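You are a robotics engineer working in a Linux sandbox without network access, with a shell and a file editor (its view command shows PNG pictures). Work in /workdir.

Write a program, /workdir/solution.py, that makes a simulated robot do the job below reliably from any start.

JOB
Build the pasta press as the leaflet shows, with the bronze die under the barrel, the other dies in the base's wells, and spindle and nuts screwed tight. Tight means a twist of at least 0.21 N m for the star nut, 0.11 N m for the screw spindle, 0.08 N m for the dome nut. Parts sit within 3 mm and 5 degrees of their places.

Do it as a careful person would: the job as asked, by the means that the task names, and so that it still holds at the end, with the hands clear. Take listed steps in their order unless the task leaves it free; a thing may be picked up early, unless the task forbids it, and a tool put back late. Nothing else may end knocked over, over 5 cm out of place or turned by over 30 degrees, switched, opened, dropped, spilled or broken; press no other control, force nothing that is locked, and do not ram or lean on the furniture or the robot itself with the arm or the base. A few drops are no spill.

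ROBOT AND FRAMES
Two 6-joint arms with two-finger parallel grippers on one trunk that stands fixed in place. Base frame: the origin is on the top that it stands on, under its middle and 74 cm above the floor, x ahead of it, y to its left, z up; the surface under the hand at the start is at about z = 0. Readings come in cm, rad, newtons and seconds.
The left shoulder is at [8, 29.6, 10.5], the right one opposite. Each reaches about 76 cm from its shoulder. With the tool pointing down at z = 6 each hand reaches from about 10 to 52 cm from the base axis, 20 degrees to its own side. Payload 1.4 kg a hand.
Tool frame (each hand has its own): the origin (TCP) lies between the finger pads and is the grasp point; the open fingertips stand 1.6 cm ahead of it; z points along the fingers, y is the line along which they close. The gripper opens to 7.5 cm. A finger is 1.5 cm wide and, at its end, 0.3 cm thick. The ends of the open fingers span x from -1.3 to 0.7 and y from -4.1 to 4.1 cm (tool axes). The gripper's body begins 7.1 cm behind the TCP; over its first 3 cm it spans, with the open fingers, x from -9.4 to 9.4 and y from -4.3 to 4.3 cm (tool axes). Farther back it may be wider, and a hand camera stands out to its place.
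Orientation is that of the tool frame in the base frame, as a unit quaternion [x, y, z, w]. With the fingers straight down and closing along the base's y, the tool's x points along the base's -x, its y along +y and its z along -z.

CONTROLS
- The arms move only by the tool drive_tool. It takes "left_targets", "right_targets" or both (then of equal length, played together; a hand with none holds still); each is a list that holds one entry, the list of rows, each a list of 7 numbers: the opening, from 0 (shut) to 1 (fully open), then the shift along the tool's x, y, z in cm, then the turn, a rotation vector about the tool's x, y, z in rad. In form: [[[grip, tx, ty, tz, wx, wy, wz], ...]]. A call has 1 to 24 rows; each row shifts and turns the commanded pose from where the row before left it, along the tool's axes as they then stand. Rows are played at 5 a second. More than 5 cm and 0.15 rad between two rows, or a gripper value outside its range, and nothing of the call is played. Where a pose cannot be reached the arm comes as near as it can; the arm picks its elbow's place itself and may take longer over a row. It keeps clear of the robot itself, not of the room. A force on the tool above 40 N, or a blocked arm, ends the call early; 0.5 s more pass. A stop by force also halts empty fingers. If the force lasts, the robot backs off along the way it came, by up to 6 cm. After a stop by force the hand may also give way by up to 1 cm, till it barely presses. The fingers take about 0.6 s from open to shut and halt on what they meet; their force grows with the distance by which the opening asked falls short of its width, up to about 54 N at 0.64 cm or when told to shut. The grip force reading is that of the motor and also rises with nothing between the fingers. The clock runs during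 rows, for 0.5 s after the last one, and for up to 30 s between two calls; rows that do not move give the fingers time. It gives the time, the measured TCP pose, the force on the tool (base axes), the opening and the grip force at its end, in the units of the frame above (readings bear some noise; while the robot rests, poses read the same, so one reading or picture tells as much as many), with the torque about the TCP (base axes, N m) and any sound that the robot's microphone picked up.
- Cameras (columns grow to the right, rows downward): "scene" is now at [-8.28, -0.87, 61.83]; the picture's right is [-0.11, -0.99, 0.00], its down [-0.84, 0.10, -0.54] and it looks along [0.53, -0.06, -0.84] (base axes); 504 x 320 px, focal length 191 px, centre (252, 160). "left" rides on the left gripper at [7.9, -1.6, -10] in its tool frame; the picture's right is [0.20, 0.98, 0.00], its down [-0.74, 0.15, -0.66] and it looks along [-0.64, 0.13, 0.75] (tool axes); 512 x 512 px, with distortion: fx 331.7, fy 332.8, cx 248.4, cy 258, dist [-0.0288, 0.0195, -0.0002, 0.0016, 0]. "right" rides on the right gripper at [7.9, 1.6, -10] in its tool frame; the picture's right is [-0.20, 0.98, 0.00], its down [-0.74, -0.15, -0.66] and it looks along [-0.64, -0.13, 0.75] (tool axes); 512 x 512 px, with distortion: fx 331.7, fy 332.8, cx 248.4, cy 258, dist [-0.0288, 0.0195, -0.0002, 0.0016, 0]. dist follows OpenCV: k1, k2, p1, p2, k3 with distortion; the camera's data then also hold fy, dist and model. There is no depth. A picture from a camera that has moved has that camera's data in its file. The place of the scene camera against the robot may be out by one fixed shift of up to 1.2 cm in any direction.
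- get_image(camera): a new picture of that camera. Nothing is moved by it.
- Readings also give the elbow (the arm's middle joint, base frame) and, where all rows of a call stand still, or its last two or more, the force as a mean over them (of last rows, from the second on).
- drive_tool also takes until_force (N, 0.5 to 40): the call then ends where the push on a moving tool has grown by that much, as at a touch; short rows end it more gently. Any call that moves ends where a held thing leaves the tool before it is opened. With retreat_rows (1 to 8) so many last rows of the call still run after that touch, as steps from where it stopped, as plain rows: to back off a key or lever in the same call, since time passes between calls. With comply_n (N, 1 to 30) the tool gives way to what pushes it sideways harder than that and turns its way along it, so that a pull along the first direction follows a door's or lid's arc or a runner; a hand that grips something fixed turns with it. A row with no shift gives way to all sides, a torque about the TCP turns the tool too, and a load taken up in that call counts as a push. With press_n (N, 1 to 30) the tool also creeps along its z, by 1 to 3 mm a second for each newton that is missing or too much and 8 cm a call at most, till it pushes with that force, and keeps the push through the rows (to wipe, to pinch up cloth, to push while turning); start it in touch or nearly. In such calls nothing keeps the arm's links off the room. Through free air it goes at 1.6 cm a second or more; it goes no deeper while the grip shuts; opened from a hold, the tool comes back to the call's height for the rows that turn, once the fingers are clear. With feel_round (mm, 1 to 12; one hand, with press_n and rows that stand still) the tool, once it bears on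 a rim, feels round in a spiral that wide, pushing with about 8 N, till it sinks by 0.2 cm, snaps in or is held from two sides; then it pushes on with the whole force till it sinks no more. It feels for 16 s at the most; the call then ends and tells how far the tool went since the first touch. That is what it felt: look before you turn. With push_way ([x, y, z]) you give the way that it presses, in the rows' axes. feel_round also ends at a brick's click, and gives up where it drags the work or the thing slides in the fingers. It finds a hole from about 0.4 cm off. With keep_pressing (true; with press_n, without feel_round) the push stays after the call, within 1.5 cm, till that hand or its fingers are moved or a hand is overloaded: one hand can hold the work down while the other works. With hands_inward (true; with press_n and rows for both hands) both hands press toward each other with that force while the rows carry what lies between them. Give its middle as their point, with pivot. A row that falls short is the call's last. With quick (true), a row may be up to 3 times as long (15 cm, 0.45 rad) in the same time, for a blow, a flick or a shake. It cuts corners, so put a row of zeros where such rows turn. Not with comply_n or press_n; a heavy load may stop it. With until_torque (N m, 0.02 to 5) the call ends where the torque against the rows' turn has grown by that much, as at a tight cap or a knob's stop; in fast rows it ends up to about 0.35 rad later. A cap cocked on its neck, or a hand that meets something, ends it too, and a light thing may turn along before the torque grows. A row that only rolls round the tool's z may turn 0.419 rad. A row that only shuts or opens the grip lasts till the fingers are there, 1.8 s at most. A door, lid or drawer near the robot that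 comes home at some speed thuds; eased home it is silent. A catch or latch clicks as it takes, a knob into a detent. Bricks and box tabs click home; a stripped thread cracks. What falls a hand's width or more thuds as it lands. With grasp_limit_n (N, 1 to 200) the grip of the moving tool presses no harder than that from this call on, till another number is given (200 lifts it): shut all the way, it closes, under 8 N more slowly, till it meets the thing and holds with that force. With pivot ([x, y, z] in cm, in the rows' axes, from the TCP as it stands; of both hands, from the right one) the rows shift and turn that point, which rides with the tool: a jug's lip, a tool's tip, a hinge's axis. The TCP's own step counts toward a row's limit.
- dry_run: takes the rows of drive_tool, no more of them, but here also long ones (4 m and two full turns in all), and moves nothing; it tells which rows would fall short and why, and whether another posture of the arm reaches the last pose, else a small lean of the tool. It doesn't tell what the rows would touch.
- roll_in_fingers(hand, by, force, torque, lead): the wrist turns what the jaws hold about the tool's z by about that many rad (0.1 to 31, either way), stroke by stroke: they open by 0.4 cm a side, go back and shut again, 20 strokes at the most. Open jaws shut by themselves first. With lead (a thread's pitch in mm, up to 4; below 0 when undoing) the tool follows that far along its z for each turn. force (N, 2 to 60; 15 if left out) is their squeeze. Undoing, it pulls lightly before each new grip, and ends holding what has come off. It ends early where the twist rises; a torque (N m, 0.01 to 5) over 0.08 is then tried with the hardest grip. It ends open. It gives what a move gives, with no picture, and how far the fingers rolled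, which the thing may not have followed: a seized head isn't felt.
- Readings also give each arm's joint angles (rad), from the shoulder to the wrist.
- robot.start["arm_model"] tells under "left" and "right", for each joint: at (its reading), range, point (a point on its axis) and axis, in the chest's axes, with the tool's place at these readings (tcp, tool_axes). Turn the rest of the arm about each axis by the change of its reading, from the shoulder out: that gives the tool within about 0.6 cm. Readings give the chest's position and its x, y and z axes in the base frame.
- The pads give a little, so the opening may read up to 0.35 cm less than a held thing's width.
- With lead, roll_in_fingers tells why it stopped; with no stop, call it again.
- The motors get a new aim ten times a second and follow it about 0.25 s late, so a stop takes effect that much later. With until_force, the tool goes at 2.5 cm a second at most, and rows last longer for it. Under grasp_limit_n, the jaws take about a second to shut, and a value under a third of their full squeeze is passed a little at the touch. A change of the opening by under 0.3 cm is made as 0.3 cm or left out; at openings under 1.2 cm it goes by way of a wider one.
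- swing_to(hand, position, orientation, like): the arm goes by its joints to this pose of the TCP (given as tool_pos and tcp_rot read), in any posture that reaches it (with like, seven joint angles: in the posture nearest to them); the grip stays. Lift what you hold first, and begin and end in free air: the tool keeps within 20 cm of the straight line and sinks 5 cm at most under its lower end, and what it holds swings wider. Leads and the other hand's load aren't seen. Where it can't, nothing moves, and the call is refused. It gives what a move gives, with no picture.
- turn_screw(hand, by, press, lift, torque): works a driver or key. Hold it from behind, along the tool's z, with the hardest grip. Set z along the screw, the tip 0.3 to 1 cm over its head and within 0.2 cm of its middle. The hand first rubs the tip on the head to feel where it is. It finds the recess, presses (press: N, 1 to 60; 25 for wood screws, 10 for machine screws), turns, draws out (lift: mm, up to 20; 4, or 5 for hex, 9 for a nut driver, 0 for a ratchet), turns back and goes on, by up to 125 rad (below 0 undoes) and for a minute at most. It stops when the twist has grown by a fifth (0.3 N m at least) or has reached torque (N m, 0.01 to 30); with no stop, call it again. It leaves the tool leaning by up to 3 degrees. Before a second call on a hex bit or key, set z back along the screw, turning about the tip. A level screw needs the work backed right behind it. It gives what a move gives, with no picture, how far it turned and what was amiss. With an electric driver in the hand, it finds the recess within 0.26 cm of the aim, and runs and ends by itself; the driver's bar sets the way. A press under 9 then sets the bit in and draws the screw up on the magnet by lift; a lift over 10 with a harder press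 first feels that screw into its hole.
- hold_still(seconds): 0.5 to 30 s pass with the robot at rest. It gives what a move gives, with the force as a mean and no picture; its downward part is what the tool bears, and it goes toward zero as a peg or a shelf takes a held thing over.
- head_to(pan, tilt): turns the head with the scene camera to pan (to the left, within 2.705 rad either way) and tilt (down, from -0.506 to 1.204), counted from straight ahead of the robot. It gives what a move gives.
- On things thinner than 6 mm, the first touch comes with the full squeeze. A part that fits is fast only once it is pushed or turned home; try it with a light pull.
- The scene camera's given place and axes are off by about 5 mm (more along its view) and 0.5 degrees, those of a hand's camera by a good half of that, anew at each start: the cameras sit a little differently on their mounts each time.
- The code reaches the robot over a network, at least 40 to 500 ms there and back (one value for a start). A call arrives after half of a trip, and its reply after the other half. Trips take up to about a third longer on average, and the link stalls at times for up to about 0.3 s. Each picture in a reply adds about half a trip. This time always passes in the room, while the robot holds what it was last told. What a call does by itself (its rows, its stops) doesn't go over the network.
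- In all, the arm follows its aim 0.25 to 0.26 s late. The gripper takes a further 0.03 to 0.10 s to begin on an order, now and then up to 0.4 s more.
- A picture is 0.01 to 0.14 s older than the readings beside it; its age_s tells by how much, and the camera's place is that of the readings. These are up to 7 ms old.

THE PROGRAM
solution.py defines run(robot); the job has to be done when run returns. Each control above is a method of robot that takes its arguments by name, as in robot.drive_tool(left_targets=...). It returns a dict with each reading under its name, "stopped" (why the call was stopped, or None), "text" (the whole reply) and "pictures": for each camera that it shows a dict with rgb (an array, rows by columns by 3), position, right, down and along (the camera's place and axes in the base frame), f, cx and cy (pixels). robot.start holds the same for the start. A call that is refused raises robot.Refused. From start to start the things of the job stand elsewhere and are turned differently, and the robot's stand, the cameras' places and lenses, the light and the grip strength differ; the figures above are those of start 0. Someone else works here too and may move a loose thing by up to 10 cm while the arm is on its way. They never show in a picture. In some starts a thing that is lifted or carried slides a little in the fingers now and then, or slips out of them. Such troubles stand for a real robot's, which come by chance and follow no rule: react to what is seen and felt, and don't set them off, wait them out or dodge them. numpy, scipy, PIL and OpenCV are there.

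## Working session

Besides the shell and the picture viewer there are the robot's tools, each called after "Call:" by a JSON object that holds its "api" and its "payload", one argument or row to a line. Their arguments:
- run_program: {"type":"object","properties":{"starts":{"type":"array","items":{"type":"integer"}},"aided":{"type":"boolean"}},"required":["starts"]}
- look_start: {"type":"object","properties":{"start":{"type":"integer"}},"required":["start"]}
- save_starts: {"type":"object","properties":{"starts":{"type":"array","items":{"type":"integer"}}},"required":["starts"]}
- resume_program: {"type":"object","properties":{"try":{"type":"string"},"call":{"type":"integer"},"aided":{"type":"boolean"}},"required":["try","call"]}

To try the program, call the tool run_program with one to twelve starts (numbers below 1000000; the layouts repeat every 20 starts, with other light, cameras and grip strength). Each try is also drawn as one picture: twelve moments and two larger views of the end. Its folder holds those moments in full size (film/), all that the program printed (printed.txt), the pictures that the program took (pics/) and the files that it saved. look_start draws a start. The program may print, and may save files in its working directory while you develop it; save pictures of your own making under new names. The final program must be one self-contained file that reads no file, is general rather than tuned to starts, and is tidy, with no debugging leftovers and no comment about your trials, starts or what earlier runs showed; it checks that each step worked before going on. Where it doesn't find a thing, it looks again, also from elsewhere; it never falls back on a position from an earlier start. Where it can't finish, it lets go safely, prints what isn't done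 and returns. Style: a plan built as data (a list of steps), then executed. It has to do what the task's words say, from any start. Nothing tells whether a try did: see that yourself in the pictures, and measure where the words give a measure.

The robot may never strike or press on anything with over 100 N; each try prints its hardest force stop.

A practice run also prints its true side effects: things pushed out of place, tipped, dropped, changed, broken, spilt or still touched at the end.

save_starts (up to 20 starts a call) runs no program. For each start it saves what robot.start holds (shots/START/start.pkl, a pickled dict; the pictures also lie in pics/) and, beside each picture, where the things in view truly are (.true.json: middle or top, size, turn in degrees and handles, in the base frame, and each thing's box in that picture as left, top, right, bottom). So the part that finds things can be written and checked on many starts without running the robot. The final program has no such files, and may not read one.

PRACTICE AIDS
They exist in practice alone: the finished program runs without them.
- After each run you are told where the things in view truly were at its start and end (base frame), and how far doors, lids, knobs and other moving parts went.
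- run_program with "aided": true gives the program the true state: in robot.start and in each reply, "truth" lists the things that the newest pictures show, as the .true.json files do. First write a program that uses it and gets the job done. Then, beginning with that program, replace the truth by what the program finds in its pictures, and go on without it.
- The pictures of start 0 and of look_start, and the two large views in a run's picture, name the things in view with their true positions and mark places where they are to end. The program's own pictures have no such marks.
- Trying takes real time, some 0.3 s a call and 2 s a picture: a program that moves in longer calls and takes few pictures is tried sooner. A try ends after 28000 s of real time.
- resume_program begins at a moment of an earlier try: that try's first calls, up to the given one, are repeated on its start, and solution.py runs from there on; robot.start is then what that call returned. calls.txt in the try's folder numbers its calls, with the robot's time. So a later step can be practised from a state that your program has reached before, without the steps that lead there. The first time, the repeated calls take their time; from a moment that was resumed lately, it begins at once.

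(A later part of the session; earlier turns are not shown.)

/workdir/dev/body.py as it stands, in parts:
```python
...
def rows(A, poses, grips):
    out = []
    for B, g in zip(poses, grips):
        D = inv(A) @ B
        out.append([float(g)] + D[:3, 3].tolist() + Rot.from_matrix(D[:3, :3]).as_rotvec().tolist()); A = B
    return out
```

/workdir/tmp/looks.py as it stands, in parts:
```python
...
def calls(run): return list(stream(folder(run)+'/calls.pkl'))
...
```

```bash
cd /workdir && for s in 217 200; do echo == $s; awk '/STEP 13/,/STEP 15/' runs/032_start$s/log.txt | grep -v "approach\|travel\|option\|sight\|look\|slack" | cut -c1-150; done
```

```text
== 217
 458 1029.3 STEP 13 star nut
 458 1029.3 grasp left 1.57 35 False
 467 1049.0 gripped 2.78 off [0.5 -0.5 0.1 mm -0.1 0.0 -0.5 deg]
 480 1080.6 miss [0.0 0.1 0.6 mm -0.3 -0.2 0.1 deg] sd [0.3 0.2 0.2 mm 0.3 0.3 0.5 deg]
 481 1084.6 in 0.89
 482 1089.8 wiggled 0.25
 484 1089.8 seen [-0.6 0.3 2.5 mm 0.2 -0.3 0.2 deg]
 485 1093.0 down [-1.3 0.4 0.3 mm 0.1 0.3 -0.5 deg]
 489 1097.7 started [0.03 0.72 0.  ]
 489 1097.7 stroke right 60.00 126.27
 496 1118.8    turned 0 False 124.20 0.68 0.12
 499 1126.9    turned 1 False 124.84 0.64 0.14
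 502 1134.9    turned 2 False 124.96 0.59 0.14
 505 1142.9    turned 3 False 124.29 0.55 0.15
 508 1151.1    turned 4 False 125.10 0.51 0.19
 511 1158.7    turned 5 False 124.68 0.46 0.14
 515 1167.3    turned 6 False 125.00 0.42 0.16
 518 1175.4    turned 7 False 124.57 0.38 0.11
 521 1183.4    turned 8 False 124.59 0.33 0.15
 524 1191.0    turned 9 False 124.69 0.29 0.08
 527 1199.0    turned 10 False 125.23 0.25 0.12
 530 1207.1    turned 11 False 124.84 0.20 0.12
 534 1216.2    turned 12 False 124.02 0.16 0.14
 537 1223.7    turned 13 False 124.89 0.12 0.05
 540 1237.1    turned 14 False 125.58 0.07 0.16
 543 1247.3    turned 15 False 126.11 0.03 0.12
 546 1258.4    turned 16 False 125.72 -0.01 0.09
 549 1269.0    turned 17 False 125.94 -0.06 0.12
 553 1280.7    turned 18 False 125.87 -0.10 0.12
 556 1293.7    turned 19 False 126.22 -0.14 0.13
 559 1304.6    turned 20 False 125.75 -0.19 0.10
 562 1315.3    turned 21 False 125.99 -0.23 0.14
 565 1325.6    turned 22 False 125.65 -0.28 0.12
 568 1335.8    turned 23 False 126.32 -0.32 0.15
 571 1340.1 check [0.02 0.   0.  ] -0.36
 571 1340.1 TROUBLE the star nut does not get tight
 571 1340.1 SAVED 13 real 4425 cpu 126
 574 1348.6 grasp right 1.54 40 False
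 582 1365.4 gripped 2.76 off [-0.3 0.5 -0.8 mm -0.0 -0.1 0.2 deg]
 582 1365.4 down [1.0 0.2 -7.1 mm -0.0 -0.0 -65.8 deg]
 583 1367.0 STOPPED stopped in row 4 (right hand): the torque grew by the amount asked; the commanded pose is now the measured one
 585 1368.2 started [0.04 0.   0.  ]
 585 1368.2 stroke right 60.00 126.27
 593 1387.8 STOPPED stopped in row 9 (right hand): the torque grew by the amount asked; the commanded pose is now the measured one
 593 1387.8    turned 0 True 97.96 0.68 -0.52
 594 1388.9    more -0.67 0.06 0.12
 595 1390.1    more -0.56 0.29 0.12
 596 1391.3    more -0.12 0.59 0.12
 597 1392.4    more 1.10 0.60 0.12
 601 1397.2 check [ 0.02 -0.01  0.  ] 0.65
 601 1397.2 SAVED 14 real 4597 cpu 131
 601 1397.2 STEP 14 star nut
 601 1397.2 grasp left 3.37 40 False
 610 1414.3 gripped 2.78 off [-0.8 1.0 -0.2 mm -0.2 -0.3 -0.2 deg]
 622 1443.1 miss [-0.3 -0.9 0.7 mm -0.1 0.3 0.1 deg] sd [0.3 0.2 0.2 mm 0.3 0.3 0.5 deg]
 623 1447.1 in 0.51
 624 1452.3 wiggled 0.25
 626 1452.3 seen [-0.5 0.2 2.4 mm 0.2 -0.3 0.0 deg]
 627 1455.4 down [-1.1 0.2 0.2 mm 0.3 0.2 -0.6 deg]
 631 1461.1 started [0.03 0.72 0.  ]
 631 1461.1 stroke left 50.00 108.27
 639 1488.2    turned 0 False 105.67 0.68 0.10
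 642 1495.3    turned 1 False 107.02 0.64 0.09
 645 1502.8    turned 2 False 107.20 0.61 0.10
 648 1509.7    turned 3 False 106.26 0.57 0.09
 651 1516.8    turned 4 False 106.04 0.53 0.08
 654 1523.7    turned 5 False 106.06 0.50 0.10
 658 1532.3    turned 6 False 106.74 0.46 0.11
 661 1539.7    turned 7 False 106.35 0.42 0.09
 664 1547.1    turned 8 False 106.27 0.38 0.11
 667 1554.5    turned 9 False 105.80 0.35 0.09
 670 1561.6    turned 10 False 105.66 0.31 0.08
 673 1569.1    turned 11 False 105.75 0.27 0.07
 677 1577.2    turned 12 False 105.70 0.24 0.07
 680 1584.0    turned 13 False 105.82 0.20 0.10
 683 1592.0    turned 14 False 107.61 0.16 0.13
 686 1599.4    turned 15 False 105.58 0.13 0.10
 689 1606.5    turned 16 False 105.86 0.09 0.06
 692 1616.1    turned 17 False 107.48 0.05 0.09
 696 1627.8    turned 18 False 107.43 0.02 0.12
 699 1637.5    turned 19 False 107.69 -0.02 0.06
 702 1647.1    turned 20 False 107.73 -0.06 0.11
 705 1656.8    turned 21 False 106.96 -0.10 0.14
 708 1665.9    turned 22 False 107.72 -0.13 0.11
 711 1675.0    turned 23 False 107.68 -0.17 0.13
 715 1686.4    turned 24 False 107.42 -0.21 0.15
 718 1696.8    turned 25 False 106.94 -0.25 0.11
 721 1705.9    turned 26 False 107.48 -0.28 0.12
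 724 1715.3    turned 27 False 107.54 -0.32 0.12
 727 1719.2 check [0.02 0.08 0.  ] -0.36
 727 1719.2 TROUBLE the star nut does not get tight
 727 1719.2 SAVED 14 real 6083 cpu 144
 729 1726.0 grasp left 1.80 35 False
 737 1742.2 gripped 2.78 off [-0.1 -0.5 -0.3 mm 0.1 -0.1 -0.3 deg]
 737 1742.2 down [1.0 0.2 -6.3 mm -0.0 -0.0 -49.8 deg]
 740 1748.6 started [0.01 0.11 0.  ]
 740 1748.6 stroke left 50.00 108.27
 746 1766.5    turned 0 False 106.10 0.68 0.09
 749 1773.9    turned 1 False 105.42 0.64 0.05
 752 1781.6    turned 2 False 105.28 0.61 0.12
 755 1789.4    turned 3 False 106.70 0.57 0.21
 758 1796.5 STOPPED stopped in row 6 (left hand): the torque grew by the amount asked; the commanded pose is now the measured one
 758 1796.5    turned 4 True 59.61 0.53 -0.65
 759 1797.6    more -1.49 -0.18 0.12
 760 1798.8    more -1.55 0.09 0.12
 761 1800.0    more -1.15 0.64 0.12
 762 1801.2    more 0.13 0.71 0.12
 766 1805.9 check [0.01 0.06 0.  ] 0.51
 766 1805.9 SAVED 15 real 6468 cpu 150
 766 1805.9 STEP 15 spindle
== 200
 467 1002.3 STEP 13 star nut
 467 1002.3 grasp right 1.05 40 False
 476 1025.0 gripped 2.78 off [-0.5 0.5 0.5 mm 0.0 -0.2 0.3 deg]
 487 1050.1 miss [0.1 -0.8 -0.1 mm -0.2 0.2 -0.2 deg] sd [0.2 0.3 0.2 mm 0.3 0.3 0.5 deg]
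 488 1054.0 in 0.23
 490 1054.0 seen [0.6 -0.2 2.4 mm -0.2 0.1 -0.7 deg]
 491 1056.9 down [0.7 0.0 0.5 mm -0.2 -0.1 -0.7 deg]
 495 1062.3 started [0.02 0.73 0.  ]
 495 1062.3 stroke right 40.00 108.27
 503 1089.1    turned 0 False 105.71 0.68 0.09
 506 1096.5    turned 1 False 105.85 0.64 0.12
 509 1103.5    turned 2 False 105.94 0.61 0.15
 512 1110.4    turned 3 False 106.28 0.57 0.13
 515 1117.9    turned 4 False 106.42 0.53 0.11
 518 1124.8    turned 5 False 106.38 0.50 0.11
 522 1133.3    turned 6 False 105.64 0.46 0.11
 525 1140.8    turned 7 False 107.16 0.42 0.09
 528 1148.3    turned 8 False 106.18 0.39 0.11
 531 1155.9    turned 9 False 105.84 0.35 0.07
 534 1163.3    turned 10 False 106.01 0.31 0.11
 537 1170.8    turned 11 False 106.48 0.27 0.13
 541 1178.7    turned 12 False 106.01 0.24 0.15
 544 1186.2    turned 13 False 107.45 0.20 0.10
 547 1193.2    turned 14 False 106.32 0.16 0.15
 550 1200.7    turned 15 False 106.14 0.13 0.10
 553 1208.1    turned 16 False 106.10 0.09 0.10
 556 1217.3    turned 17 False 107.66 0.05 0.12
 560 1227.3    turned 18 False 107.22 0.02 0.15
 563 1237.0    turned 19 False 107.60 -0.02 0.10
 566 1247.0    turned 20 False 107.63 -0.06 0.24
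 569 1253.5 STOPPED stopped in row 6 (right hand): the torque grew by the amount asked; the commanded pose is now the measured one
 569 1253.5    turned 21 True 23.90 -0.10 -0.26
 570 1254.7    more -0.53 -0.10 0.11
 571 1255.8    more -0.38 0.25 0.11
 572 1257.1    more -0.08 0.30 0.11
 573 1258.3    more 1.48 0.39 0.11
 574 1259.5    more 2.43 0.40 0.11
 575 1260.7    more 3.71 0.45 0.11
 576 1261.8    more 4.85 0.37 0.11
 577 1263.0    more 5.98 0.40 0.11
 578 1264.2    more 7.12 0.42 0.11
 579 1265.5    more 8.25 0.44 0.11
 580 1266.7    more 9.15 0.47 0.11
 584 1272.0 check [0.02 0.02 0.  ] -0.11
 584 1272.0 SAVED 14 real 3953 cpu 113
 584 1272.0 STEP 14 star nut
 584 1272.0 grasp right 0.99 35 False
 591 1286.8 gripped 2.78 off [-0.4 0.4 0.2 mm 0.2 -0.0 -0.1 deg]
 602 1309.2 miss [-1.2 -0.2 0.2 mm -0.1 0.2 -0.0 deg] sd [0.2 0.3 0.2 mm 0.3 0.3 0.5 deg]
 605 1313.8 miss [-0.5 -0.4 -0.0 mm -0.1 0.0 -0.4 deg] sd [0.2 0.2 0.2 mm 0.2 0.3 0.4 deg]
 606 1317.7 in 0.29
 608 1317.7 seen [0.1 0.2 2.6 mm -0.5 0.1 -0.7 deg]
 609 1320.7 down [0.5 0.1 0.4 mm -0.4 -0.4 -0.6 deg]
 613 1325.9 started [0.02 0.73 0.  ]
 613 1325.9 stroke right 50.00 114.27
 621 1353.8    turned 0 False 112.45 0.68 0.17
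 624 1361.5    turned 1 False 111.86 0.64 0.11
 627 1368.5    turned 2 False 111.39 0.60 0.10
 630 1375.7    turned 3 False 111.54 0.56 0.12
 633 1383.3    turned 4 False 112.25 0.52 0.14
 636 1390.9    turned 5 False 112.64 0.49 0.13
 640 1399.8    turned 6 False 112.89 0.45 0.13
 643 1407.7    turned 7 False 112.35 0.41 0.13
 646 1415.3    turned 8 False 112.00 0.37 0.12
 649 1423.1    turned 9 False 112.34 0.33 0.09
 652 1430.2    turned 10 False 112.67 0.29 0.12
 655 1437.9    turned 11 False 111.82 0.25 0.12
 659 1446.8    turned 12 False 112.82 0.21 0.13
 662 1453.8    turned 13 False 112.16 0.17 0.11
 665 1461.5    turned 14 False 112.22 0.13 0.12
 668 1469.1    turned 15 False 111.93 0.10 0.13
 671 1480.1    turned 16 False 113.52 0.06 0.12
 674 1490.6    turned 17 False 113.74 0.02 0.13
 678 1501.2    turned 18 False 113.70 -0.02 0.15
 681 1511.2    turned 19 False 113.85 -0.06 0.12
 684 1520.9    turned 20 False 113.74 -0.10 0.11
 687 1532.3    turned 21 False 113.70 -0.14 0.17
 690 1542.4    turned 22 False 113.52 -0.18 0.11
 693 1552.6    turned 23 False 113.81 -0.22 0.12
 697 1563.4    turned 24 False 114.06 -0.26 0.12
 700 1573.4    turned 25 False 113.92 -0.30 0.14
 703 1577.5 check [0.02 0.08 0.  ] -0.34
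 703 1577.5 TROUBLE the star nut does not get tight
 703 1577.5 SAVED 14 real 5479 cpu 127
 706 1585.8 grasp right 1.74 40 False
 714 1603.2 gripped 2.78 off [-0.2 0.5 0.3 mm 0.0 -0.2 0.4 deg]
 714 1603.2 down [0.1 1.1 -6.3 mm -0.0 -0.0 -30.5 deg]
 717 1608.7 started [0.01 0.09 0.  ]
 717 1608.7 stroke right 50.00 114.27
 723 1626.4    turned 0 False 111.38 0.68 0.15
 726 1634.1    turned 1 False 111.59 0.64 0.08
 729 1641.6    turned 2 False 111.37 0.60 0.44
 732 1648.2 STOPPED stopped in row 3 (right hand): the torque grew by the amount asked; the commanded pose is now the measured one
 732 1648.2    turned 3 True 19.98 0.56 -0.49
 733 1649.4    more -1.47 -0.04 0.14
 734 1650.5    more -1.43 0.29 0.14
 735 1651.7    more -0.99 0.64 0.14
 736 1652.9    more 0.24 0.66 0.14
 740 1657.6 check [ 0.02 -0.02  0.  ] 0.56
 740 1657.6 SAVED 15 real 5805 cpu 133
 740 1657.6 STEP 15 spindle
```

```bash
cd /workdir/tmp && grep -h "turned\|stroke\|started" ../runs/029_start143/log.txt | head -32 | cut -c1-100; python3 - <<'EOF'
from looks import *
C=calls('029_start143'); last=None
for nm,kw,r,n in C:
    ts=[t for t in r.get('truth',[]) if t['name']=='star nut' and t['centre'][2]>20]
    if ts and nm=='drive_tool':
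        h='left' if 'left_targets' in kw else 'right'; rows=kw[h+'_targets'][0]
        print(n,len(rows),round(rows[-1][0]*7.5,1),r[h+'_grip_width'],'quick' if kw.get('quick') else '',[(t['yaw'],t['centre'][2]) for t in ts])
EOF
```

```text
 491 1017.2 started [0.02 0.69 0.  ]
 491 1017.2 stroke right 50.00 120.27
 498 1037.1    turned 0 False 118.09 0.68 0.18
 501 1044.5    turned 1 False 118.79 0.64 0.14
 504 1052.0    turned 2 False 119.45 0.60 0.16
 507 1059.8    turned 3 False 118.62 0.56 0.12
 510 1068.2    turned 4 False 119.04 0.52 0.16
 513 1076.1    turned 5 False 118.95 0.47 0.09
 517 1084.2    turned 6 False 119.83 0.43 0.14
 520 1092.1    turned 7 False 119.06 0.39 0.14
 523 1099.9    turned 8 False 118.85 0.35 0.09
 526 1107.3    turned 9 False 119.58 0.31 0.13
 529 1114.7    turned 10 False 118.86 0.27 0.14
 532 1122.1    turned 11 False 118.82 0.23 0.12
 536 1130.6    turned 12 False 118.74 0.18 0.10
 539 1137.9    turned 13 False 118.31 0.14 0.09
 542 1145.9    turned 14 False 118.52 0.10 0.11
 545 1155.6    turned 15 False 120.42 0.06 0.12
 548 1165.9    turned 16 False 120.41 0.02 0.12
 551 1176.5    turned 17 False 119.94 -0.02 0.11
 555 1188.1    turned 18 False 120.16 -0.06 0.12
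 558 1197.8    turned 19 False 120.26 -0.11 0.11
 561 1206.2    turned 20 True 51.38 -0.15 -0.18
475 24 0.0 2.78  [(-176.0, 23.3)]
476 5 0.0 2.78  [(177.0, 24.0)]
477 24 7.5 7.45  [(177.0, 24.0)]
478 4 7.5 7.45  [(177.0, 24.0)]
481 9 0.0 2.78  [(177.0, 23.0)]
484 7 0.0 2.78  [(177.0, 21.9)]
487 2 0.0 2.78  [(176.0, 21.9)]
488 12 0.0 2.78  [(120.0, 21.9)]
489 2 3.7 3.68  [(120.0, 21.9)]
492 24 3.7 3.68  [(120.0, 21.9)]
493 4 3.7 3.68  [(120.0, 21.9)]
494 21 4.7 4.65  [(120.0, 21.9)]
496 6 4.7 4.65 quick [(120.0, 21.9)]
497 1 0.0 2.83  [(116.0, 21.9)]
498 10 0.0 2.8 quick [(-3.0, 21.9)]
499 13 4.7 4.69 quick [(31.0, 21.9)]
500 1 0.0 3.13  [(31.0, 21.9)]
501 10 0.0 3.1 quick [(-84.0, 21.8)]
502 13 4.7 4.69 quick [(-60.0, 21.9)]
503 1 0.0 2.77  [(-69.0, 21.9)]
504 10 0.0 2.78 quick [(172.0, 21.8)]
505 13 4.7 4.68 quick [(-174.0, 21.8)]
506 1 0.0 3.07  [(-175.0, 21.8)]
507 10 0.0 2.79 quick [(53.0, 21.8)]
508 13 4.7 4.68 quick [(66.0, 21.8)]
509 1 0.0 3.06  [(65.0, 21.8)]
510 10 0.0 2.79 quick [(-66.0, 21.7)]
511 13 4.7 4.69 quick [(-44.0, 21.7)]
512 1 0.0 3.17  [(-45.0, 21.7)]
513 10 0.0 3.16 quick [(-163.0, 21.7)]
515 13 4.7 4.66 quick [(-146.0, 21.7)]
516 1 0.0 3.09  [(-146.0, 21.7)]
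517 10 0.0 2.8 quick [(110.0, 21.7)]
518 13 4.7 4.69 quick [(132.0, 21.7)]
519 1 0.0 3.15  [(132.0, 21.7)]
520 10 0.0 3.13 quick [(12.0, 21.6)]
521 13 4.7 4.72 quick [(29.0, 21.6)]
522 1 0.0 3.15  [(29.0, 21.6)]
523 10 0.0 3.13 quick [(-87.0, 21.6)]
524 13 4.7 4.73 quick [(-72.0, 21.6)]
525 1 0.0 2.8  [(-71.0, 21.6)]
526 10 0.0 2.78 quick [(171.0, 21.6)]
527 13 4.7 4.68 quick [(-179.0, 21.6)]
528 1 0.0 2.78  [(171.0, 21.6)]
529 10 0.0 2.79 quick [(53.0, 21.5)]
530 13 4.7 4.68 quick [(67.0, 21.5)]
531 1 0.0 3.09  [(66.0, 21.5)]
532 10 0.0 2.81 quick [(-66.0, 21.5)]
534 13 4.7 4.69 quick [(-41.0, 21.5)]
535 1 0.0 3.19  [(-41.0, 21.5)]
536 10 0.0 3.19 quick [(-160.0, 21.4)]
537 13 4.7 4.68 quick [(-144.0, 21.5)]
538 1 0.0 3.07  [(-144.0, 21.5)]
539 10 0.0 2.79 quick [(113.0, 21.4)]
540 13 4.7 4.68 quick [(130.0, 21.4)]
541 1 0.0 3.14  [(130.0, 21.4)]
542 10 0.0 3.12 quick [(11.0, 21.4)]
543 13 4.7 4.71 quick [(33.0, 21.4)]
544 1 0.0 3.11  [(33.0, 21.4)]
545 22 0.0 3.1  [(-86.0, 21.3)]
546 13 4.7 4.69 quick [(-73.0, 21.4)]
547 1 0.0 2.79  [(-71.0, 21.4)]
548 22 0.0 2.79  [(170.0, 21.3)]
549 13 4.7 4.68 quick [(-172.0, 21.3)]
550 1 0.0 3.11  [(-173.0, 21.3)]
551 22 0.0 3.07  [(66.0, 21.3)]
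553 13 4.7 4.67 quick [(88.0, 21.3)]
554 1 0.0 3.15  [(88.0, 21.3)]
555 22 0.0 3.14  [(-30.0, 21.2)]
556 13 4.7 4.74 quick [(-15.0, 21.2)]
557 1 0.0 2.77  [(-9.0, 21.2)]
558 22 0.0 2.78  [(-129.0, 21.2)]
559 13 4.7 4.68 quick [(-116.0, 21.2)]
560 1 0.0 3.03  [(-117.0, 21.2)]
561 22 0.0 2.78  [(179.0, 21.2)]
562 2 0.0 2.78  [(179.0, 21.2)]
563 2 0.0 2.78  [(179.0, 21.2)]
564 2 0.0 2.78  [(179.0, 21.2)]
565 2 4.7 4.68  [(178.0, 21.2)]
566 8 4.7 4.68  [(178.0, 21.2)]
```

```bash
cd /workdir; wc -l src/*.py; cat build.py; cat src/50_arm.py
```

```text
   220 src/10_geometry.py
   116 src/20_parts.py
    46 src/25_plan.py
   291 src/30_vision.py
   108 src/40_belief.py
   406 src/50_arm.py
   420 src/60_world.py
   177 src/70_planner.py
   108 src/75_scout.py
   446 src/80_job.py
  2338 total
import glob,sys
src=''.join(open(f).read() for f in sorted(glob.glob('/workdir/src/*.py')))
open('/workdir/dev/press.py','w').write(src)
if len(sys.argv)>1 and sys.argv[1]=='final': open('/workdir/solution.py','w').write(''.join(l for l in src.splitlines(True) if '# DEBUG' not in l))
elif len(sys.argv)>1: open('/workdir/solution.py','w').write(f"import sys\nsys.path.insert(0,'/workdir/dev')\nfrom {sys.argv[1]} import run\n")


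# ---------------------------------------------------------------- an arm

SIDES = {'left': -1, 'right': 1}
JOINT_LOW = np.array([-2.583, -1.536, 0.4, -1.536, 0.035, -2.059])
JOINT_HIGH = np.array([3.019, 2.059, 3.054, 1.536, 3.107, 2.059])
UPPER_ARM, FOREARM, WRIST, HAND = 26.4, np.array([24.5, 0, 6]), 7.4, np.array([4.4, 0, 16.63])
FULL_WIDTH = 7.5
LENS = np.array([7.88, 1.63, -10.0])  # the place of the right hand's camera; the left hand mirrors it

LAG = np.array([6.8, 7.7, 5.0, 10.2, 11.0, 10.9]) * 1e-3    # by which friction holds a joint behind its command
LOAD_LAG = np.array([0, 0.57, 0.36, 0.87, 1.8, 0]) * 1e-3   # the same, for each cm of the hand's lever on the joint
DROOP = np.array([0, 0.12, 0.15, -0.15, 0.7, 0]) * 1e-3     # by which a joint yields, for each cm of that lever
BACKLASH = np.array([2.8, 0.8, 0.3, 0.2, 1.5, 0.8]) * 1e-3  # by which a link trails its motor
SAG = np.array([0, 5, 6, 2, 0, 0]) * 1e-3
OFFSET_SPREAD = np.array([12, 10, 10, 25, 30, 25]) * 1e-3
DRIFT_SPREAD = np.full(6, 4e-3)                       # the part of the offsets that changes with posture


def cut_block(near, far):
    return np.array([[[[x, y, z] for x in (front, back)] for y in (0, thick)] for z, front, back, thick in (near, far)])


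# Cuts through a finger: z along the tool, x of its front and back, and its thickness.
FINGER_CUTS = ((1.55, 0.68, -0.7, 0.3), (-1.5, 0.85, -2.8, 0.65), (-4.4, 0.87, -4.9, 1.9),
               (-5.8, 0.9, -9.0, 2.6), (-7.1, 0.9, -9.4, 2.6))
FINGER_BLOCKS = [cut_block(a, b) for a, b in zip(FINGER_CUTS, FINGER_CUTS[1:])]
RAIL_BLOCK = cut_block((-5.9, 0.9, -9.2, 8.6), (-9.3, 0.5, -9.2, 8.6)) - [0, 4.3, 0]
FINGER_PLANES = [np.unique(ConvexHull(b.reshape(-1, 3)).equations.round(6), axis=0) for b in FINGER_BLOCKS]
RAIL_PLANES = np.unique(ConvexHull(RAIL_BLOCK.reshape(-1, 3)).equations.round(6), axis=0)
FINGER_POINTS = np.concatenate([lattice(b, step) for b, step in zip(FINGER_BLOCKS, (0.8, 1.2, 1.5, 1.5))])
HULL_POINTS = np.vstack([lattice(cut_block(FINGER_CUTS[0], FINGER_CUTS[3]), 1.2), lattice(FINGER_BLOCKS[3], 1.5)])
RAIL_POINTS = lattice(RAIL_BLOCK, 1.3)
# The right hand's motor, camera stalk and camera, as balls (x, y, z, radius); the left hand mirrors it.
HAND_BALLS = np.array([[-4.4, 0, z, 3.0] for z in (-10, -12, -14, -16.5)] + [[-8.5, 0, -11, 1.8]]
                      + [[x, 0.12 * (x + 4.4), -11.5, 0.9] for x in np.arange(-1, 8, 1.2)] + [[8.7, 1.7, -10.9, 1.8]])
# Balls that hold the open fingers and their rail, to keep the two hands apart.
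COARSE_BALLS = np.array([[x, y, -6.5, 3.6] for x in (-1.8, -6.5) for y in (-3.4, 3.4)]
                        + [[x, s * 4.2, z, r] for s in BOTH for x, z, r in ((-1.5, -2.5, 2.4), (-0.3, 0.3, 1.5))])
# Balls along the links: weights of the shoulder, elbow, wrist, heel and the heel's axis, then the radius.
LINK_BALLS = np.array([[1 - t, t, 0, 0, 0, 4.0] for t in np.linspace(0, 1, 8)]
                      + [[0, 1 - t, t, 0, 0, 4.2] for t in np.linspace(0, 1, 9)]
                      + [[0, 0, 0.5, 0.5, 0, 3.6], [0, 0, 0, 1, 0, 3.6], [0, 0, 0, 1, 5, 3.4], [0, 0, 0, 1, 7, 3.4]])
ALLOWANCE = 0.04  # for the arm's errors, per cm from the grasp point
# The edges of the open fingers that the hand's own camera sees, for the near and the far finger.
FINGER_EDGES = {1: ((0.28, 0.67, 2.1), (-0.76, -2.58, -4.16)), -1: ((0.29, 0.6, 2.03), (-0.56, -2.86, -5.21))}


def chain(side, q):
    """The tool's pose, and a point on and the direction of each joint's axis."""
    turn = rz(side * q[0])
    foot = np.array([6, -30 * side, 10.5])
    shoulder = foot + 2 * turn[:, 0]
    elbow = shoulder + UPPER_ARM * (turn @ ry(q[1]))[:, 2]
    wrist = elbow + turn @ ry(q[1] + q[2] - np.pi / 2) @ FOREARM
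    link = turn @ ry(q[1] + q[2] + q[3] - np.pi)
    heel = wrist - WRIST * link[:, 2]
    R = link @ rx(-side * (q[4] - np.pi / 2)) @ rz(-side * q[5]) @ DOWN
    axes = np.array([[0, 0, side], turn[:, 1], turn[:, 1], turn[:, 1], -side * link[:, 0], side * R[:, 2]])
    return pose(R, heel + R @ HAND), np.array([foot, shoulder, elbow, wrist, heel, heel]), axes


def joints_for(side, T):
    """The joint angles that give a tool pose, or None if it lies too far away."""
    x, y, z = T[:3, 3] - T[:3, :3] @ HAND - [6, -30 * side, 10.5]
    turn = np.arctan2(y, x)
    M = rz(-turn) @ T[:3, :3] @ DOWN
    pitch = np.arctan2(M[0, 2], M[2, 2])
    r, z = np.hypot(x, y) - 2 + WRIST * np.sin(pitch), z + WRIST * np.cos(pitch)
    forearm = norm(FOREARM)
    cosine = (r * r + z * z - UPPER_ARM ** 2 - forearm ** 2) / (2 * UPPER_ARM * forearm)
    if abs(cosine) > 1:
        return None
    bend = np.arccos(cosine)
    shoulder = np.arctan2(r, z) - np.arctan2(forearm * np.sin(bend), UPPER_ARM + forearm * cosine)
    elbow = bend + np.arctan2(FOREARM[2], FOREARM[0])
    return np.array([side * turn, shoulder, elbow, pitch + np.pi - shoulder - elbow,
                     side * np.arcsin(np.clip(M[1, 2], -1, 1)) + np.pi / 2, -side * np.arctan2(M[1, 0], M[1, 1])])


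def friction(side, q):
    """How far each joint stays behind a moving command, and how far weight pulls it off."""
    T, points, axes = chain(side, q)
    levers = (np.cross(apply(T, [-4.4, 0, -11]) - points, [0, 0, -1]) * axes).sum(1)
    levers[1] = (levers[1] + UPPER_ARM * np.sin(q[1])) / 2
    return LAG + LOAD_LAG * np.abs(levers), DROOP * levers


def leeway(q):
    """How far the joints are from their limits."""
    return -1.0 if q is None else min((q - JOINT_LOW).min(), (JOINT_HIGH - q).min())


def sweep(change):
    """About how far a change of the joints moves the arm's fastest point."""
    return norm(change * [55, 55, 45, 32, 26, 14])


def carry(T, balls):
    return np.column_stack([apply(T, balls[:, :3]), balls[:, 3]])


def between(a, b):
    """The least distance between two sets of balls."""
    return (cdist(a[:, :3], b[:, :3]) - a[:, 3:] - b[:, 3]).min()


def jaws(finger, width):
    """The points of a finger, for both fingers at an opening, and those of their rail."""
    return [(finger + [0, width / 2, 0]) * [1, s, 1] for s in BOTH] + [RAIL_POINTS]


def guard_room(side, q, width, other_q, heading=0.0):
    """How far a hand's command is from where the robot stops it, at the mast or at the root of the nearer arm."""
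    x, y, _ = chain(side, q)[0][:3, 3]
    whole, camera = slice(None), slice(-1, None)
    guards = [(np.eye(4), solid, whole) for solid in MAST if np.hypot(x, y) < 23]
    if np.hypot(x - 6, abs(y) - 30) < 30:
        near, root = (side, q) if side * y < 0 else (-side, other_q)
        foot = shift(6, -30 * near)
        shoulder = foot @ upright(yaw=near * root[0])
        guards += zip((foot, shoulder, shoulder @ pose(ry(root[1]), (2, 0, 10.5))), GUARDS, [whole] * 3)
        guards.append((foot, SOLE, camera))
    if not guards:
        return 4.0
    lag, droop = friction(side, q)
    balls = np.vstack([np.insert(np.vstack(jaws(HULL_POINTS, width)), 3, 0, 1), HAND_BALLS * [1, side, 1, 1]])
    balls = carry(chain(side, q + heading * lag - droop)[0], balls)
    return min((distance(solid, apply(inv(frame), balls[part, :3])) - balls[part, 3]).min() - 0.4
               for frame, solid, part in guards)


class Body(namedtuple('Body', 'links coarse fine')):
    def gaps(self, obstacles):
        """The room from the table and from each obstacle, up to 4 cm."""
        links = obstacles.gaps(self.links[4:]).min(1)
        hand = obstacles.gaps(self.coarse).min(1)
        close = hand < 3
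        hand[close] = obstacles.gaps(self.fine, close).min(1)
        table = min((balls[:, 2] - balls[:, 3]).min() for balls in (self.links[4:], self.fine))
        return np.append(table, np.minimum(links, hand)).clip(max=4)

    def apart(self, other):
        return between(np.vstack(self[:2]), np.vstack(other[:2]))

    @property
    def elbow_room(self):
        """The room between the hand and its own upper arm."""
        return between(self.links[:7], np.vstack([self.links[len(LINK_BALLS):], self.coarse])) + 1


def behind(planes, points, eye, grow):
    """Which points a convex block hides from an eye."""
    depth = -(points @ planes[:, :3].T + planes[:, 3] - grow)
    rate = (eye - points) @ planes[:, :3].T + 1e-12
    enter = np.where(rate < 0, depth / rate, 0).max(1)
    return np.maximum(enter, 0) < np.where(rate > 0, depth / rate, 1).min(1)


class Arm:
    """An arm: its state as read, its true pose as believed, and its moves."""

    def __init__(self, robot, belief, name):
        self.robot, self.belief, self.name, self.side = robot, belief, name, SIDES[name]
        self.foot = shift(6, -30 * self.side, 10.5)
        self.mount = Frame(belief, None, self.foot @ pose(ry(-0.01), (0, 0, -0.25)), [0.5, 0.3, 0.25, 0.006, 0.008, 0.003])
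        self.offsets, self.drift = Offsets(belief, OFFSET_SPREAD), Offsets(belief, DRIFT_SPREAD)
        self.command = self.reading = self.read_pose(robot.start)
        self.q = joints_for(self.side, self.command)
        self.goal = self.q.copy()
        self.heading = np.zeros(6)  # -1 to 1: the way that each joint moved last
        self.trim = np.zeros(6)     # added to the commands
        self.adrift, self.partner = False, None
        self.width, self.grip, self.load = robot.start[name + '_grip_width'], 1.0, None
        self.force = self.torque = np.zeros(3)
        self.rest = joints_for(self.side, aim((22, -42 * self.side, 26), -30 * self.side, 40))
        self.calibrations, self.pairs, self.lens = 0, [], None
        self.note_camera(robot.start['pictures'][name])
        self.camera = Frame(belief, self, self.lens, [0.3, 0.3, 0.3, 0.005, 0.005, 0.005])

    # The model.

    def read_pose(self, reply):
        return pose(Rotation.from_quat(reply[self.name + '_tcp_rot']).as_matrix(), reply[self.name + '_tool_pos'])

    def note_pose(self, T):
        q = joints_for(self.side, T)
        keep = np.exp(-norm(q - self.q) / 0.8)
        self.drift.values = keep * self.drift.values
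        self.belief.loosen(self.drift.slot, DRIFT_SPREAD * np.sqrt(1 - keep ** 2), keep)
        self.q = q

    def note(self, reply):
        self.reading = self.read_pose(reply)
        self.note_pose(self.reading)
        self.width = reply[self.name + '_grip_width']
        self.force, self.torque = reply[self.name + '_force'], reply[self.name + '_wrist_torque']

    def note_camera(self, picture):
        """Takes the tool's pose from a picture of this hand, less what all pictures differ from the readings by."""
        self.pairs.append((self.reading, camera_pose(picture)))
        turn = Rotation.from_matrix([(inv(tool) @ camera)[:3, :3] for tool, camera in self.pairs]).mean()
        self.lens = pose(turn.as_matrix(), LENS * [1, self.side, 1])
        bias = np.median([(tool @ self.lens - camera)[:3, 3] for tool, camera in self.pairs], 0)
        self.note_pose(shift(*bias) @ camera_pose(picture) @ inv(self.lens))

    @property
    def error(self):
        return self.offsets.values + self.drift.values + SAG - BACKLASH * self.heading

    def chain(self, q):
        T, points, axes = chain(self.side, q + self.error)
        move = self.mount.relative @ inv(self.foot)
        return move @ T, apply(move, points), axes @ move[:3, :3].T

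    @property
    def pose(self):
        return self.chain(self.q)[0]

    def jacobian(self, point):
        _, points, axes = self.chain(self.q)
        J = self.mount.jacobian(point)
        J[:, self.offsets.slot] = J[:, self.drift.slot] = np.hstack([np.cross(axes, point - points), axes]).T
        return J

    def solve(self, T):
        """The joint readings at which the tool truly has this pose, or None."""
        q = joints_for(self.side, self.foot @ inv(self.mount.relative) @ T)
        q = None if q is None else q - self.error
        return q if leeway(q) > 0.02 else None

    def reach(self, T):
        q = self.solve(T)
        if q is None:
            raise Trouble(f'the {self.name} arm cannot reach that far')
        return q

    def finger_edges(self):
        lines = []
        for near, (thickness, back) in FINGER_EDGES.items():
            def at(x, y, z):
                return x, (y + self.width / 2) * near * self.side, z
            outer = [at(x, y, z) for x, y, z in zip((0.65, 0.85, 0.85), thickness, (1.46, -1.48, -4.9))]
            inner = [at(0.65, 0, 1.46)] + [at(x, 0, z) for x, z in zip(back, (1.46, -1.48, -4.9))]
            path = outer[::-1] + inner
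            lines += [Solid('line', *p, *q) for p, q in zip(path, path[1:])]
        return lines

    def link_balls(self, q):
        """The tool's pose, and balls for the upper arm, the forearm, the wrist and the hand's motor and camera."""
        T, points, axes = self.chain(q)
        links = LINK_BALLS[:, :5] @ np.vstack([points[1:5], -self.side * axes[4]])
        return T, np.vstack([np.column_stack([links, LINK_BALLS[:, 5]]), carry(T, HAND_BALLS * [1, self.side, 1, 1])])

    def body(self, q, width, loaded=True):
        """Balls round the arm and its load, and fine ones for the fingers and the load alone."""
        T, links = self.link_balls(q)
        coarse, fine = [COARSE_BALLS], jaws(FINGER_POINTS, width)
        if self.load and loaded:
            fine.append(apply(self.load.relative, self.load.kind.skin))
            coarse.append(np.insert(fine[-1][::3], 3, 1.0, 1))
        fine = np.vstack(fine)
        links[:, 3] += np.minimum(ALLOWANCE * norm(links[:, :3] - T[:3, 3]), 1.0)
        return Body(links, carry(T, np.vstack(coarse)), carry(T, np.column_stack([fine, ALLOWANCE * norm(fine)])))

    def hides(self, points, eye, q=None, width=None, grow=0.08):
        """Which points the arm hides from an eye."""
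        T, balls = self.link_balls(self.q if q is None else q)
        local, seen_from = apply(inv(T), points), apply(inv(T), eye)
        hidden = behind(RAIL_PLANES, local, seen_from, 2 * grow)
        half = [0, (self.width if width is None else width) / 2, 0]
        for s in BOTH:
            for planes in FINGER_PLANES:
                hidden |= behind(planes, local * [1, s, 1] - half, seen_from * [1, s, 1] - half, grow)
        if norm(seen_from - self.lens[:3, 3]) < 3:
            balls = balls[:len(LINK_BALLS) - 7]
        way, to_balls = points - eye, balls[:, :3] - eye
        part = np.clip(way @ to_balls.T / (way ** 2).sum(1)[:, None], 0, 1)
        return hidden | (norm(part[..., None] * way[:, None] - to_balls) < balls[:, 3]).any(1)

    # The moves.

    def lead(self, q):
        """The command that brings the joints to these readings."""
        lag, droop = friction(self.side, q)
        return q + self.heading * lag - droop + self.trim

    def row(self, T):
        """The row that takes the command to a pose, rounded as the robot plays it."""
        step = twist(inv(self.command) @ T)
        step = np.append(step[:3].round(2), step[3:].round(4))
        self.command = self.command @ pose(Rotation.from_rotvec(step[3:]).as_matrix(), step[:3])
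        return [float(self.grip)] + step.tolist()

    def follow(self, path, grips=None, **options):
        """Moves through joint readings, about one a row, each command leading by what friction holds back."""
        rows, at = [], joints_for(self.side, self.command)
        for q, self.grip in zip(path, grips or [self.grip] * len(path)):
            self.heading = np.clip(self.heading + (q - self.goal) / 0.001, -1, 1)
            self.goal = q
            lead = np.clip(self.lead(q), JOINT_LOW + 0.002, JOINT_HIGH - 0.002)
            step = twist(inv(self.command) @ chain(self.side, lead)[0])
            count = max(norm(step[:3]) / 4.6, norm(step[3:]) / (0.3 if options.get('quick') else 0.14))
            rows += [self.row(chain(self.side, part)[0]) for part in np.linspace(at, lead, int(count) + 2)[1:]]
            at = lead
        for first in range(0, len(rows), 24):
            reply = self.robot.drive_tool(**{self.name + '_targets': [rows[first:first + 24]]}, **options)
            self.note(reply)
            if reply['stopped'] or any('out of reach' in key for key in reply):
                self.halt(reply)
                self.partner.halt(reply)
                raise Halted(f"the {self.name} arm {reply['stopped'] or 'fell short'}")

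    def halt(self, reply):
        """Notes that a stop of either arm has set the command to about where the tool is."""
        self.note(reply)
        self.command, self.goal = self.reading, self.q.copy()
        self.heading, self.trim, self.adrift = np.zeros(6), np.zeros(6), True

    @property
    def astray(self):
        """Whether the joints are farther from their command than friction explains."""
        lag, droop = friction(self.side, self.q)
        return np.any(np.abs(self.lead(self.goal) + droop - self.q) > 1.3 * lag + 0.008)

    def confirm(self):
        """Makes sure that nothing has held the hand back from its goal."""
        if norm((self.pose - self.chain(self.goal)[0])[:3, 3]) > 0.9:
            self.adrift = True
            raise Trouble(f'something is in the way of the {self.name} hand')

    def realign(self):
        """Sets the command anew, which a stop has left known only roughly."""
        T = chain(self.side, self.lead(self.goal))[0]
        position, orientation = T[:3, 3].round(2), Rotation.from_matrix(T[:3, :3]).as_quat().round(4)
        with suppress(self.robot.Refused):  # it is tried again before the next way
            self.note(self.robot.swing_to(hand=self.name, position=position.tolist(), orientation=orientation.tolist(),
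                                          like=np.insert(self.goal, 2, 0).tolist()))
            self.command, self.adrift = pose(Rotation.from_quat(orientation).as_matrix(), position), False

    def set_width(self, width):
        self.follow([self.goal] * 2, [width / FULL_WIDTH] * 2)

    def paced(self, waypoints, pace=lambda q: 2.0):
        """Readings along straight lines in joint space, at most pace(q) apart, easing into ends and corners."""
        corners = [self.goal]
        for q in waypoints:
            corners += list(np.linspace(corners[-1], q, int(sweep(q - corners[-1]) / 1.5) + 2)[1:])
        corners = np.array(corners)[np.append(True, sweep(np.diff(corners, axis=0)) > 1e-6)]
        if len(corners) < 3:
            return corners[-1:]
        steps = sweep(np.diff(corners, axis=0))
        bends = sweep(np.diff(np.diff(corners, axis=0) / steps[:, None], axis=0))
        speeds = [0.4] + [min(pace(q), 1.5 / (bend + 0.1)) for q, bend in zip(corners[1:], bends)] + [0.4]
        marks = np.append(0, np.cumsum(steps))
        speeds = np.sqrt((np.square(speeds) + 2.0 * np.abs(marks[:, None] - marks)).min(1))
        times = np.append(0, np.cumsum(2 * steps / (speeds[1:] + speeds[:-1])))
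        rows = np.linspace(0, times[-1], int(times[-1]) + 2)[1:]
        return np.column_stack([np.interp(rows, times, joint) for joint in corners.T])

    def line(self, step, *poses):
        """Joint readings, step cm apart, along straight lines from the goal through some poses of the tool."""
        path = []
        for start, end in zip((self.chain(self.goal)[0], *poses), poses):
            move = twist(inv(start) @ end)
            count = int(max(norm(move[:3]), 20 * norm(move[3:])) / step) + 1
            path += [self.reach(start @ pose(Rotation.from_rotvec(move[3:] * t).as_matrix(), move[:3] * t))
                     for t in np.linspace(0, 1, count + 1)[1:]]
        return path + path[-1:]

    def slide(self, T, step=1.0):
        """Moves the tool along a straight line."""
        self.follow(self.line(step, T))

    def lift(self, height, step):
        self.slide(shift(z=height) @ self.chain(self.goal)[0], step)

    def approach(self, T, tolerance):
        """Comes to a pose with every joint moving as it must to go on downward.

        Friction then holds each joint back alike each time, so that what is missed can be trimmed away.
        """
        q, onward = self.reach(T), self.reach(shift(z=-0.5) @ T)
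        heading = np.where(onward >= q, 1.0, -1.0)
        back = (onward - q) * 0.6 + 0.9 * heading * friction(self.side, q)[0]
        q = q + BACKLASH * (heading - self.heading)
        for gain in (0.75, 0.5, 0.4):
            self.follow([q - back * share for share in (1, 1, 1, 0.7, 0.45, 0.25, 0.1, 0, 0)])
            self.trim = self.trim + gain * (q - self.q)
            miss = self.pose[:3, 3] - T[:3, 3]
            log('   approach', 10 * miss)  # DEBUG
            if norm(miss / tolerance) < 1:
                break

    def wiggle(self, radius):
        """Circles round the goal, out to a radius and back."""
        T = self.chain(self.goal)[0]
        sizes = radius * np.sin(np.linspace(0.3, np.pi, 22))
        self.follow([self.reach(shift(*size * way) @ T) for size, way in zip(sizes, np.tile(ring(7), (4, 1)))])

    def rise(self):
        """Lifts the hand straight out of whatever stands round it, leaning it as the height demands."""
        T, _, axes = chain(self.side, self.goal)
        self.follow(self.paced([joints_for(self.side, nudge(T, np.append([0, 0, lift], -lean * axes[1]), T[:3, 3]))
                                for lift, lean in ((3, 0.09), (9, 0.45), (12, 0.62))]))
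```

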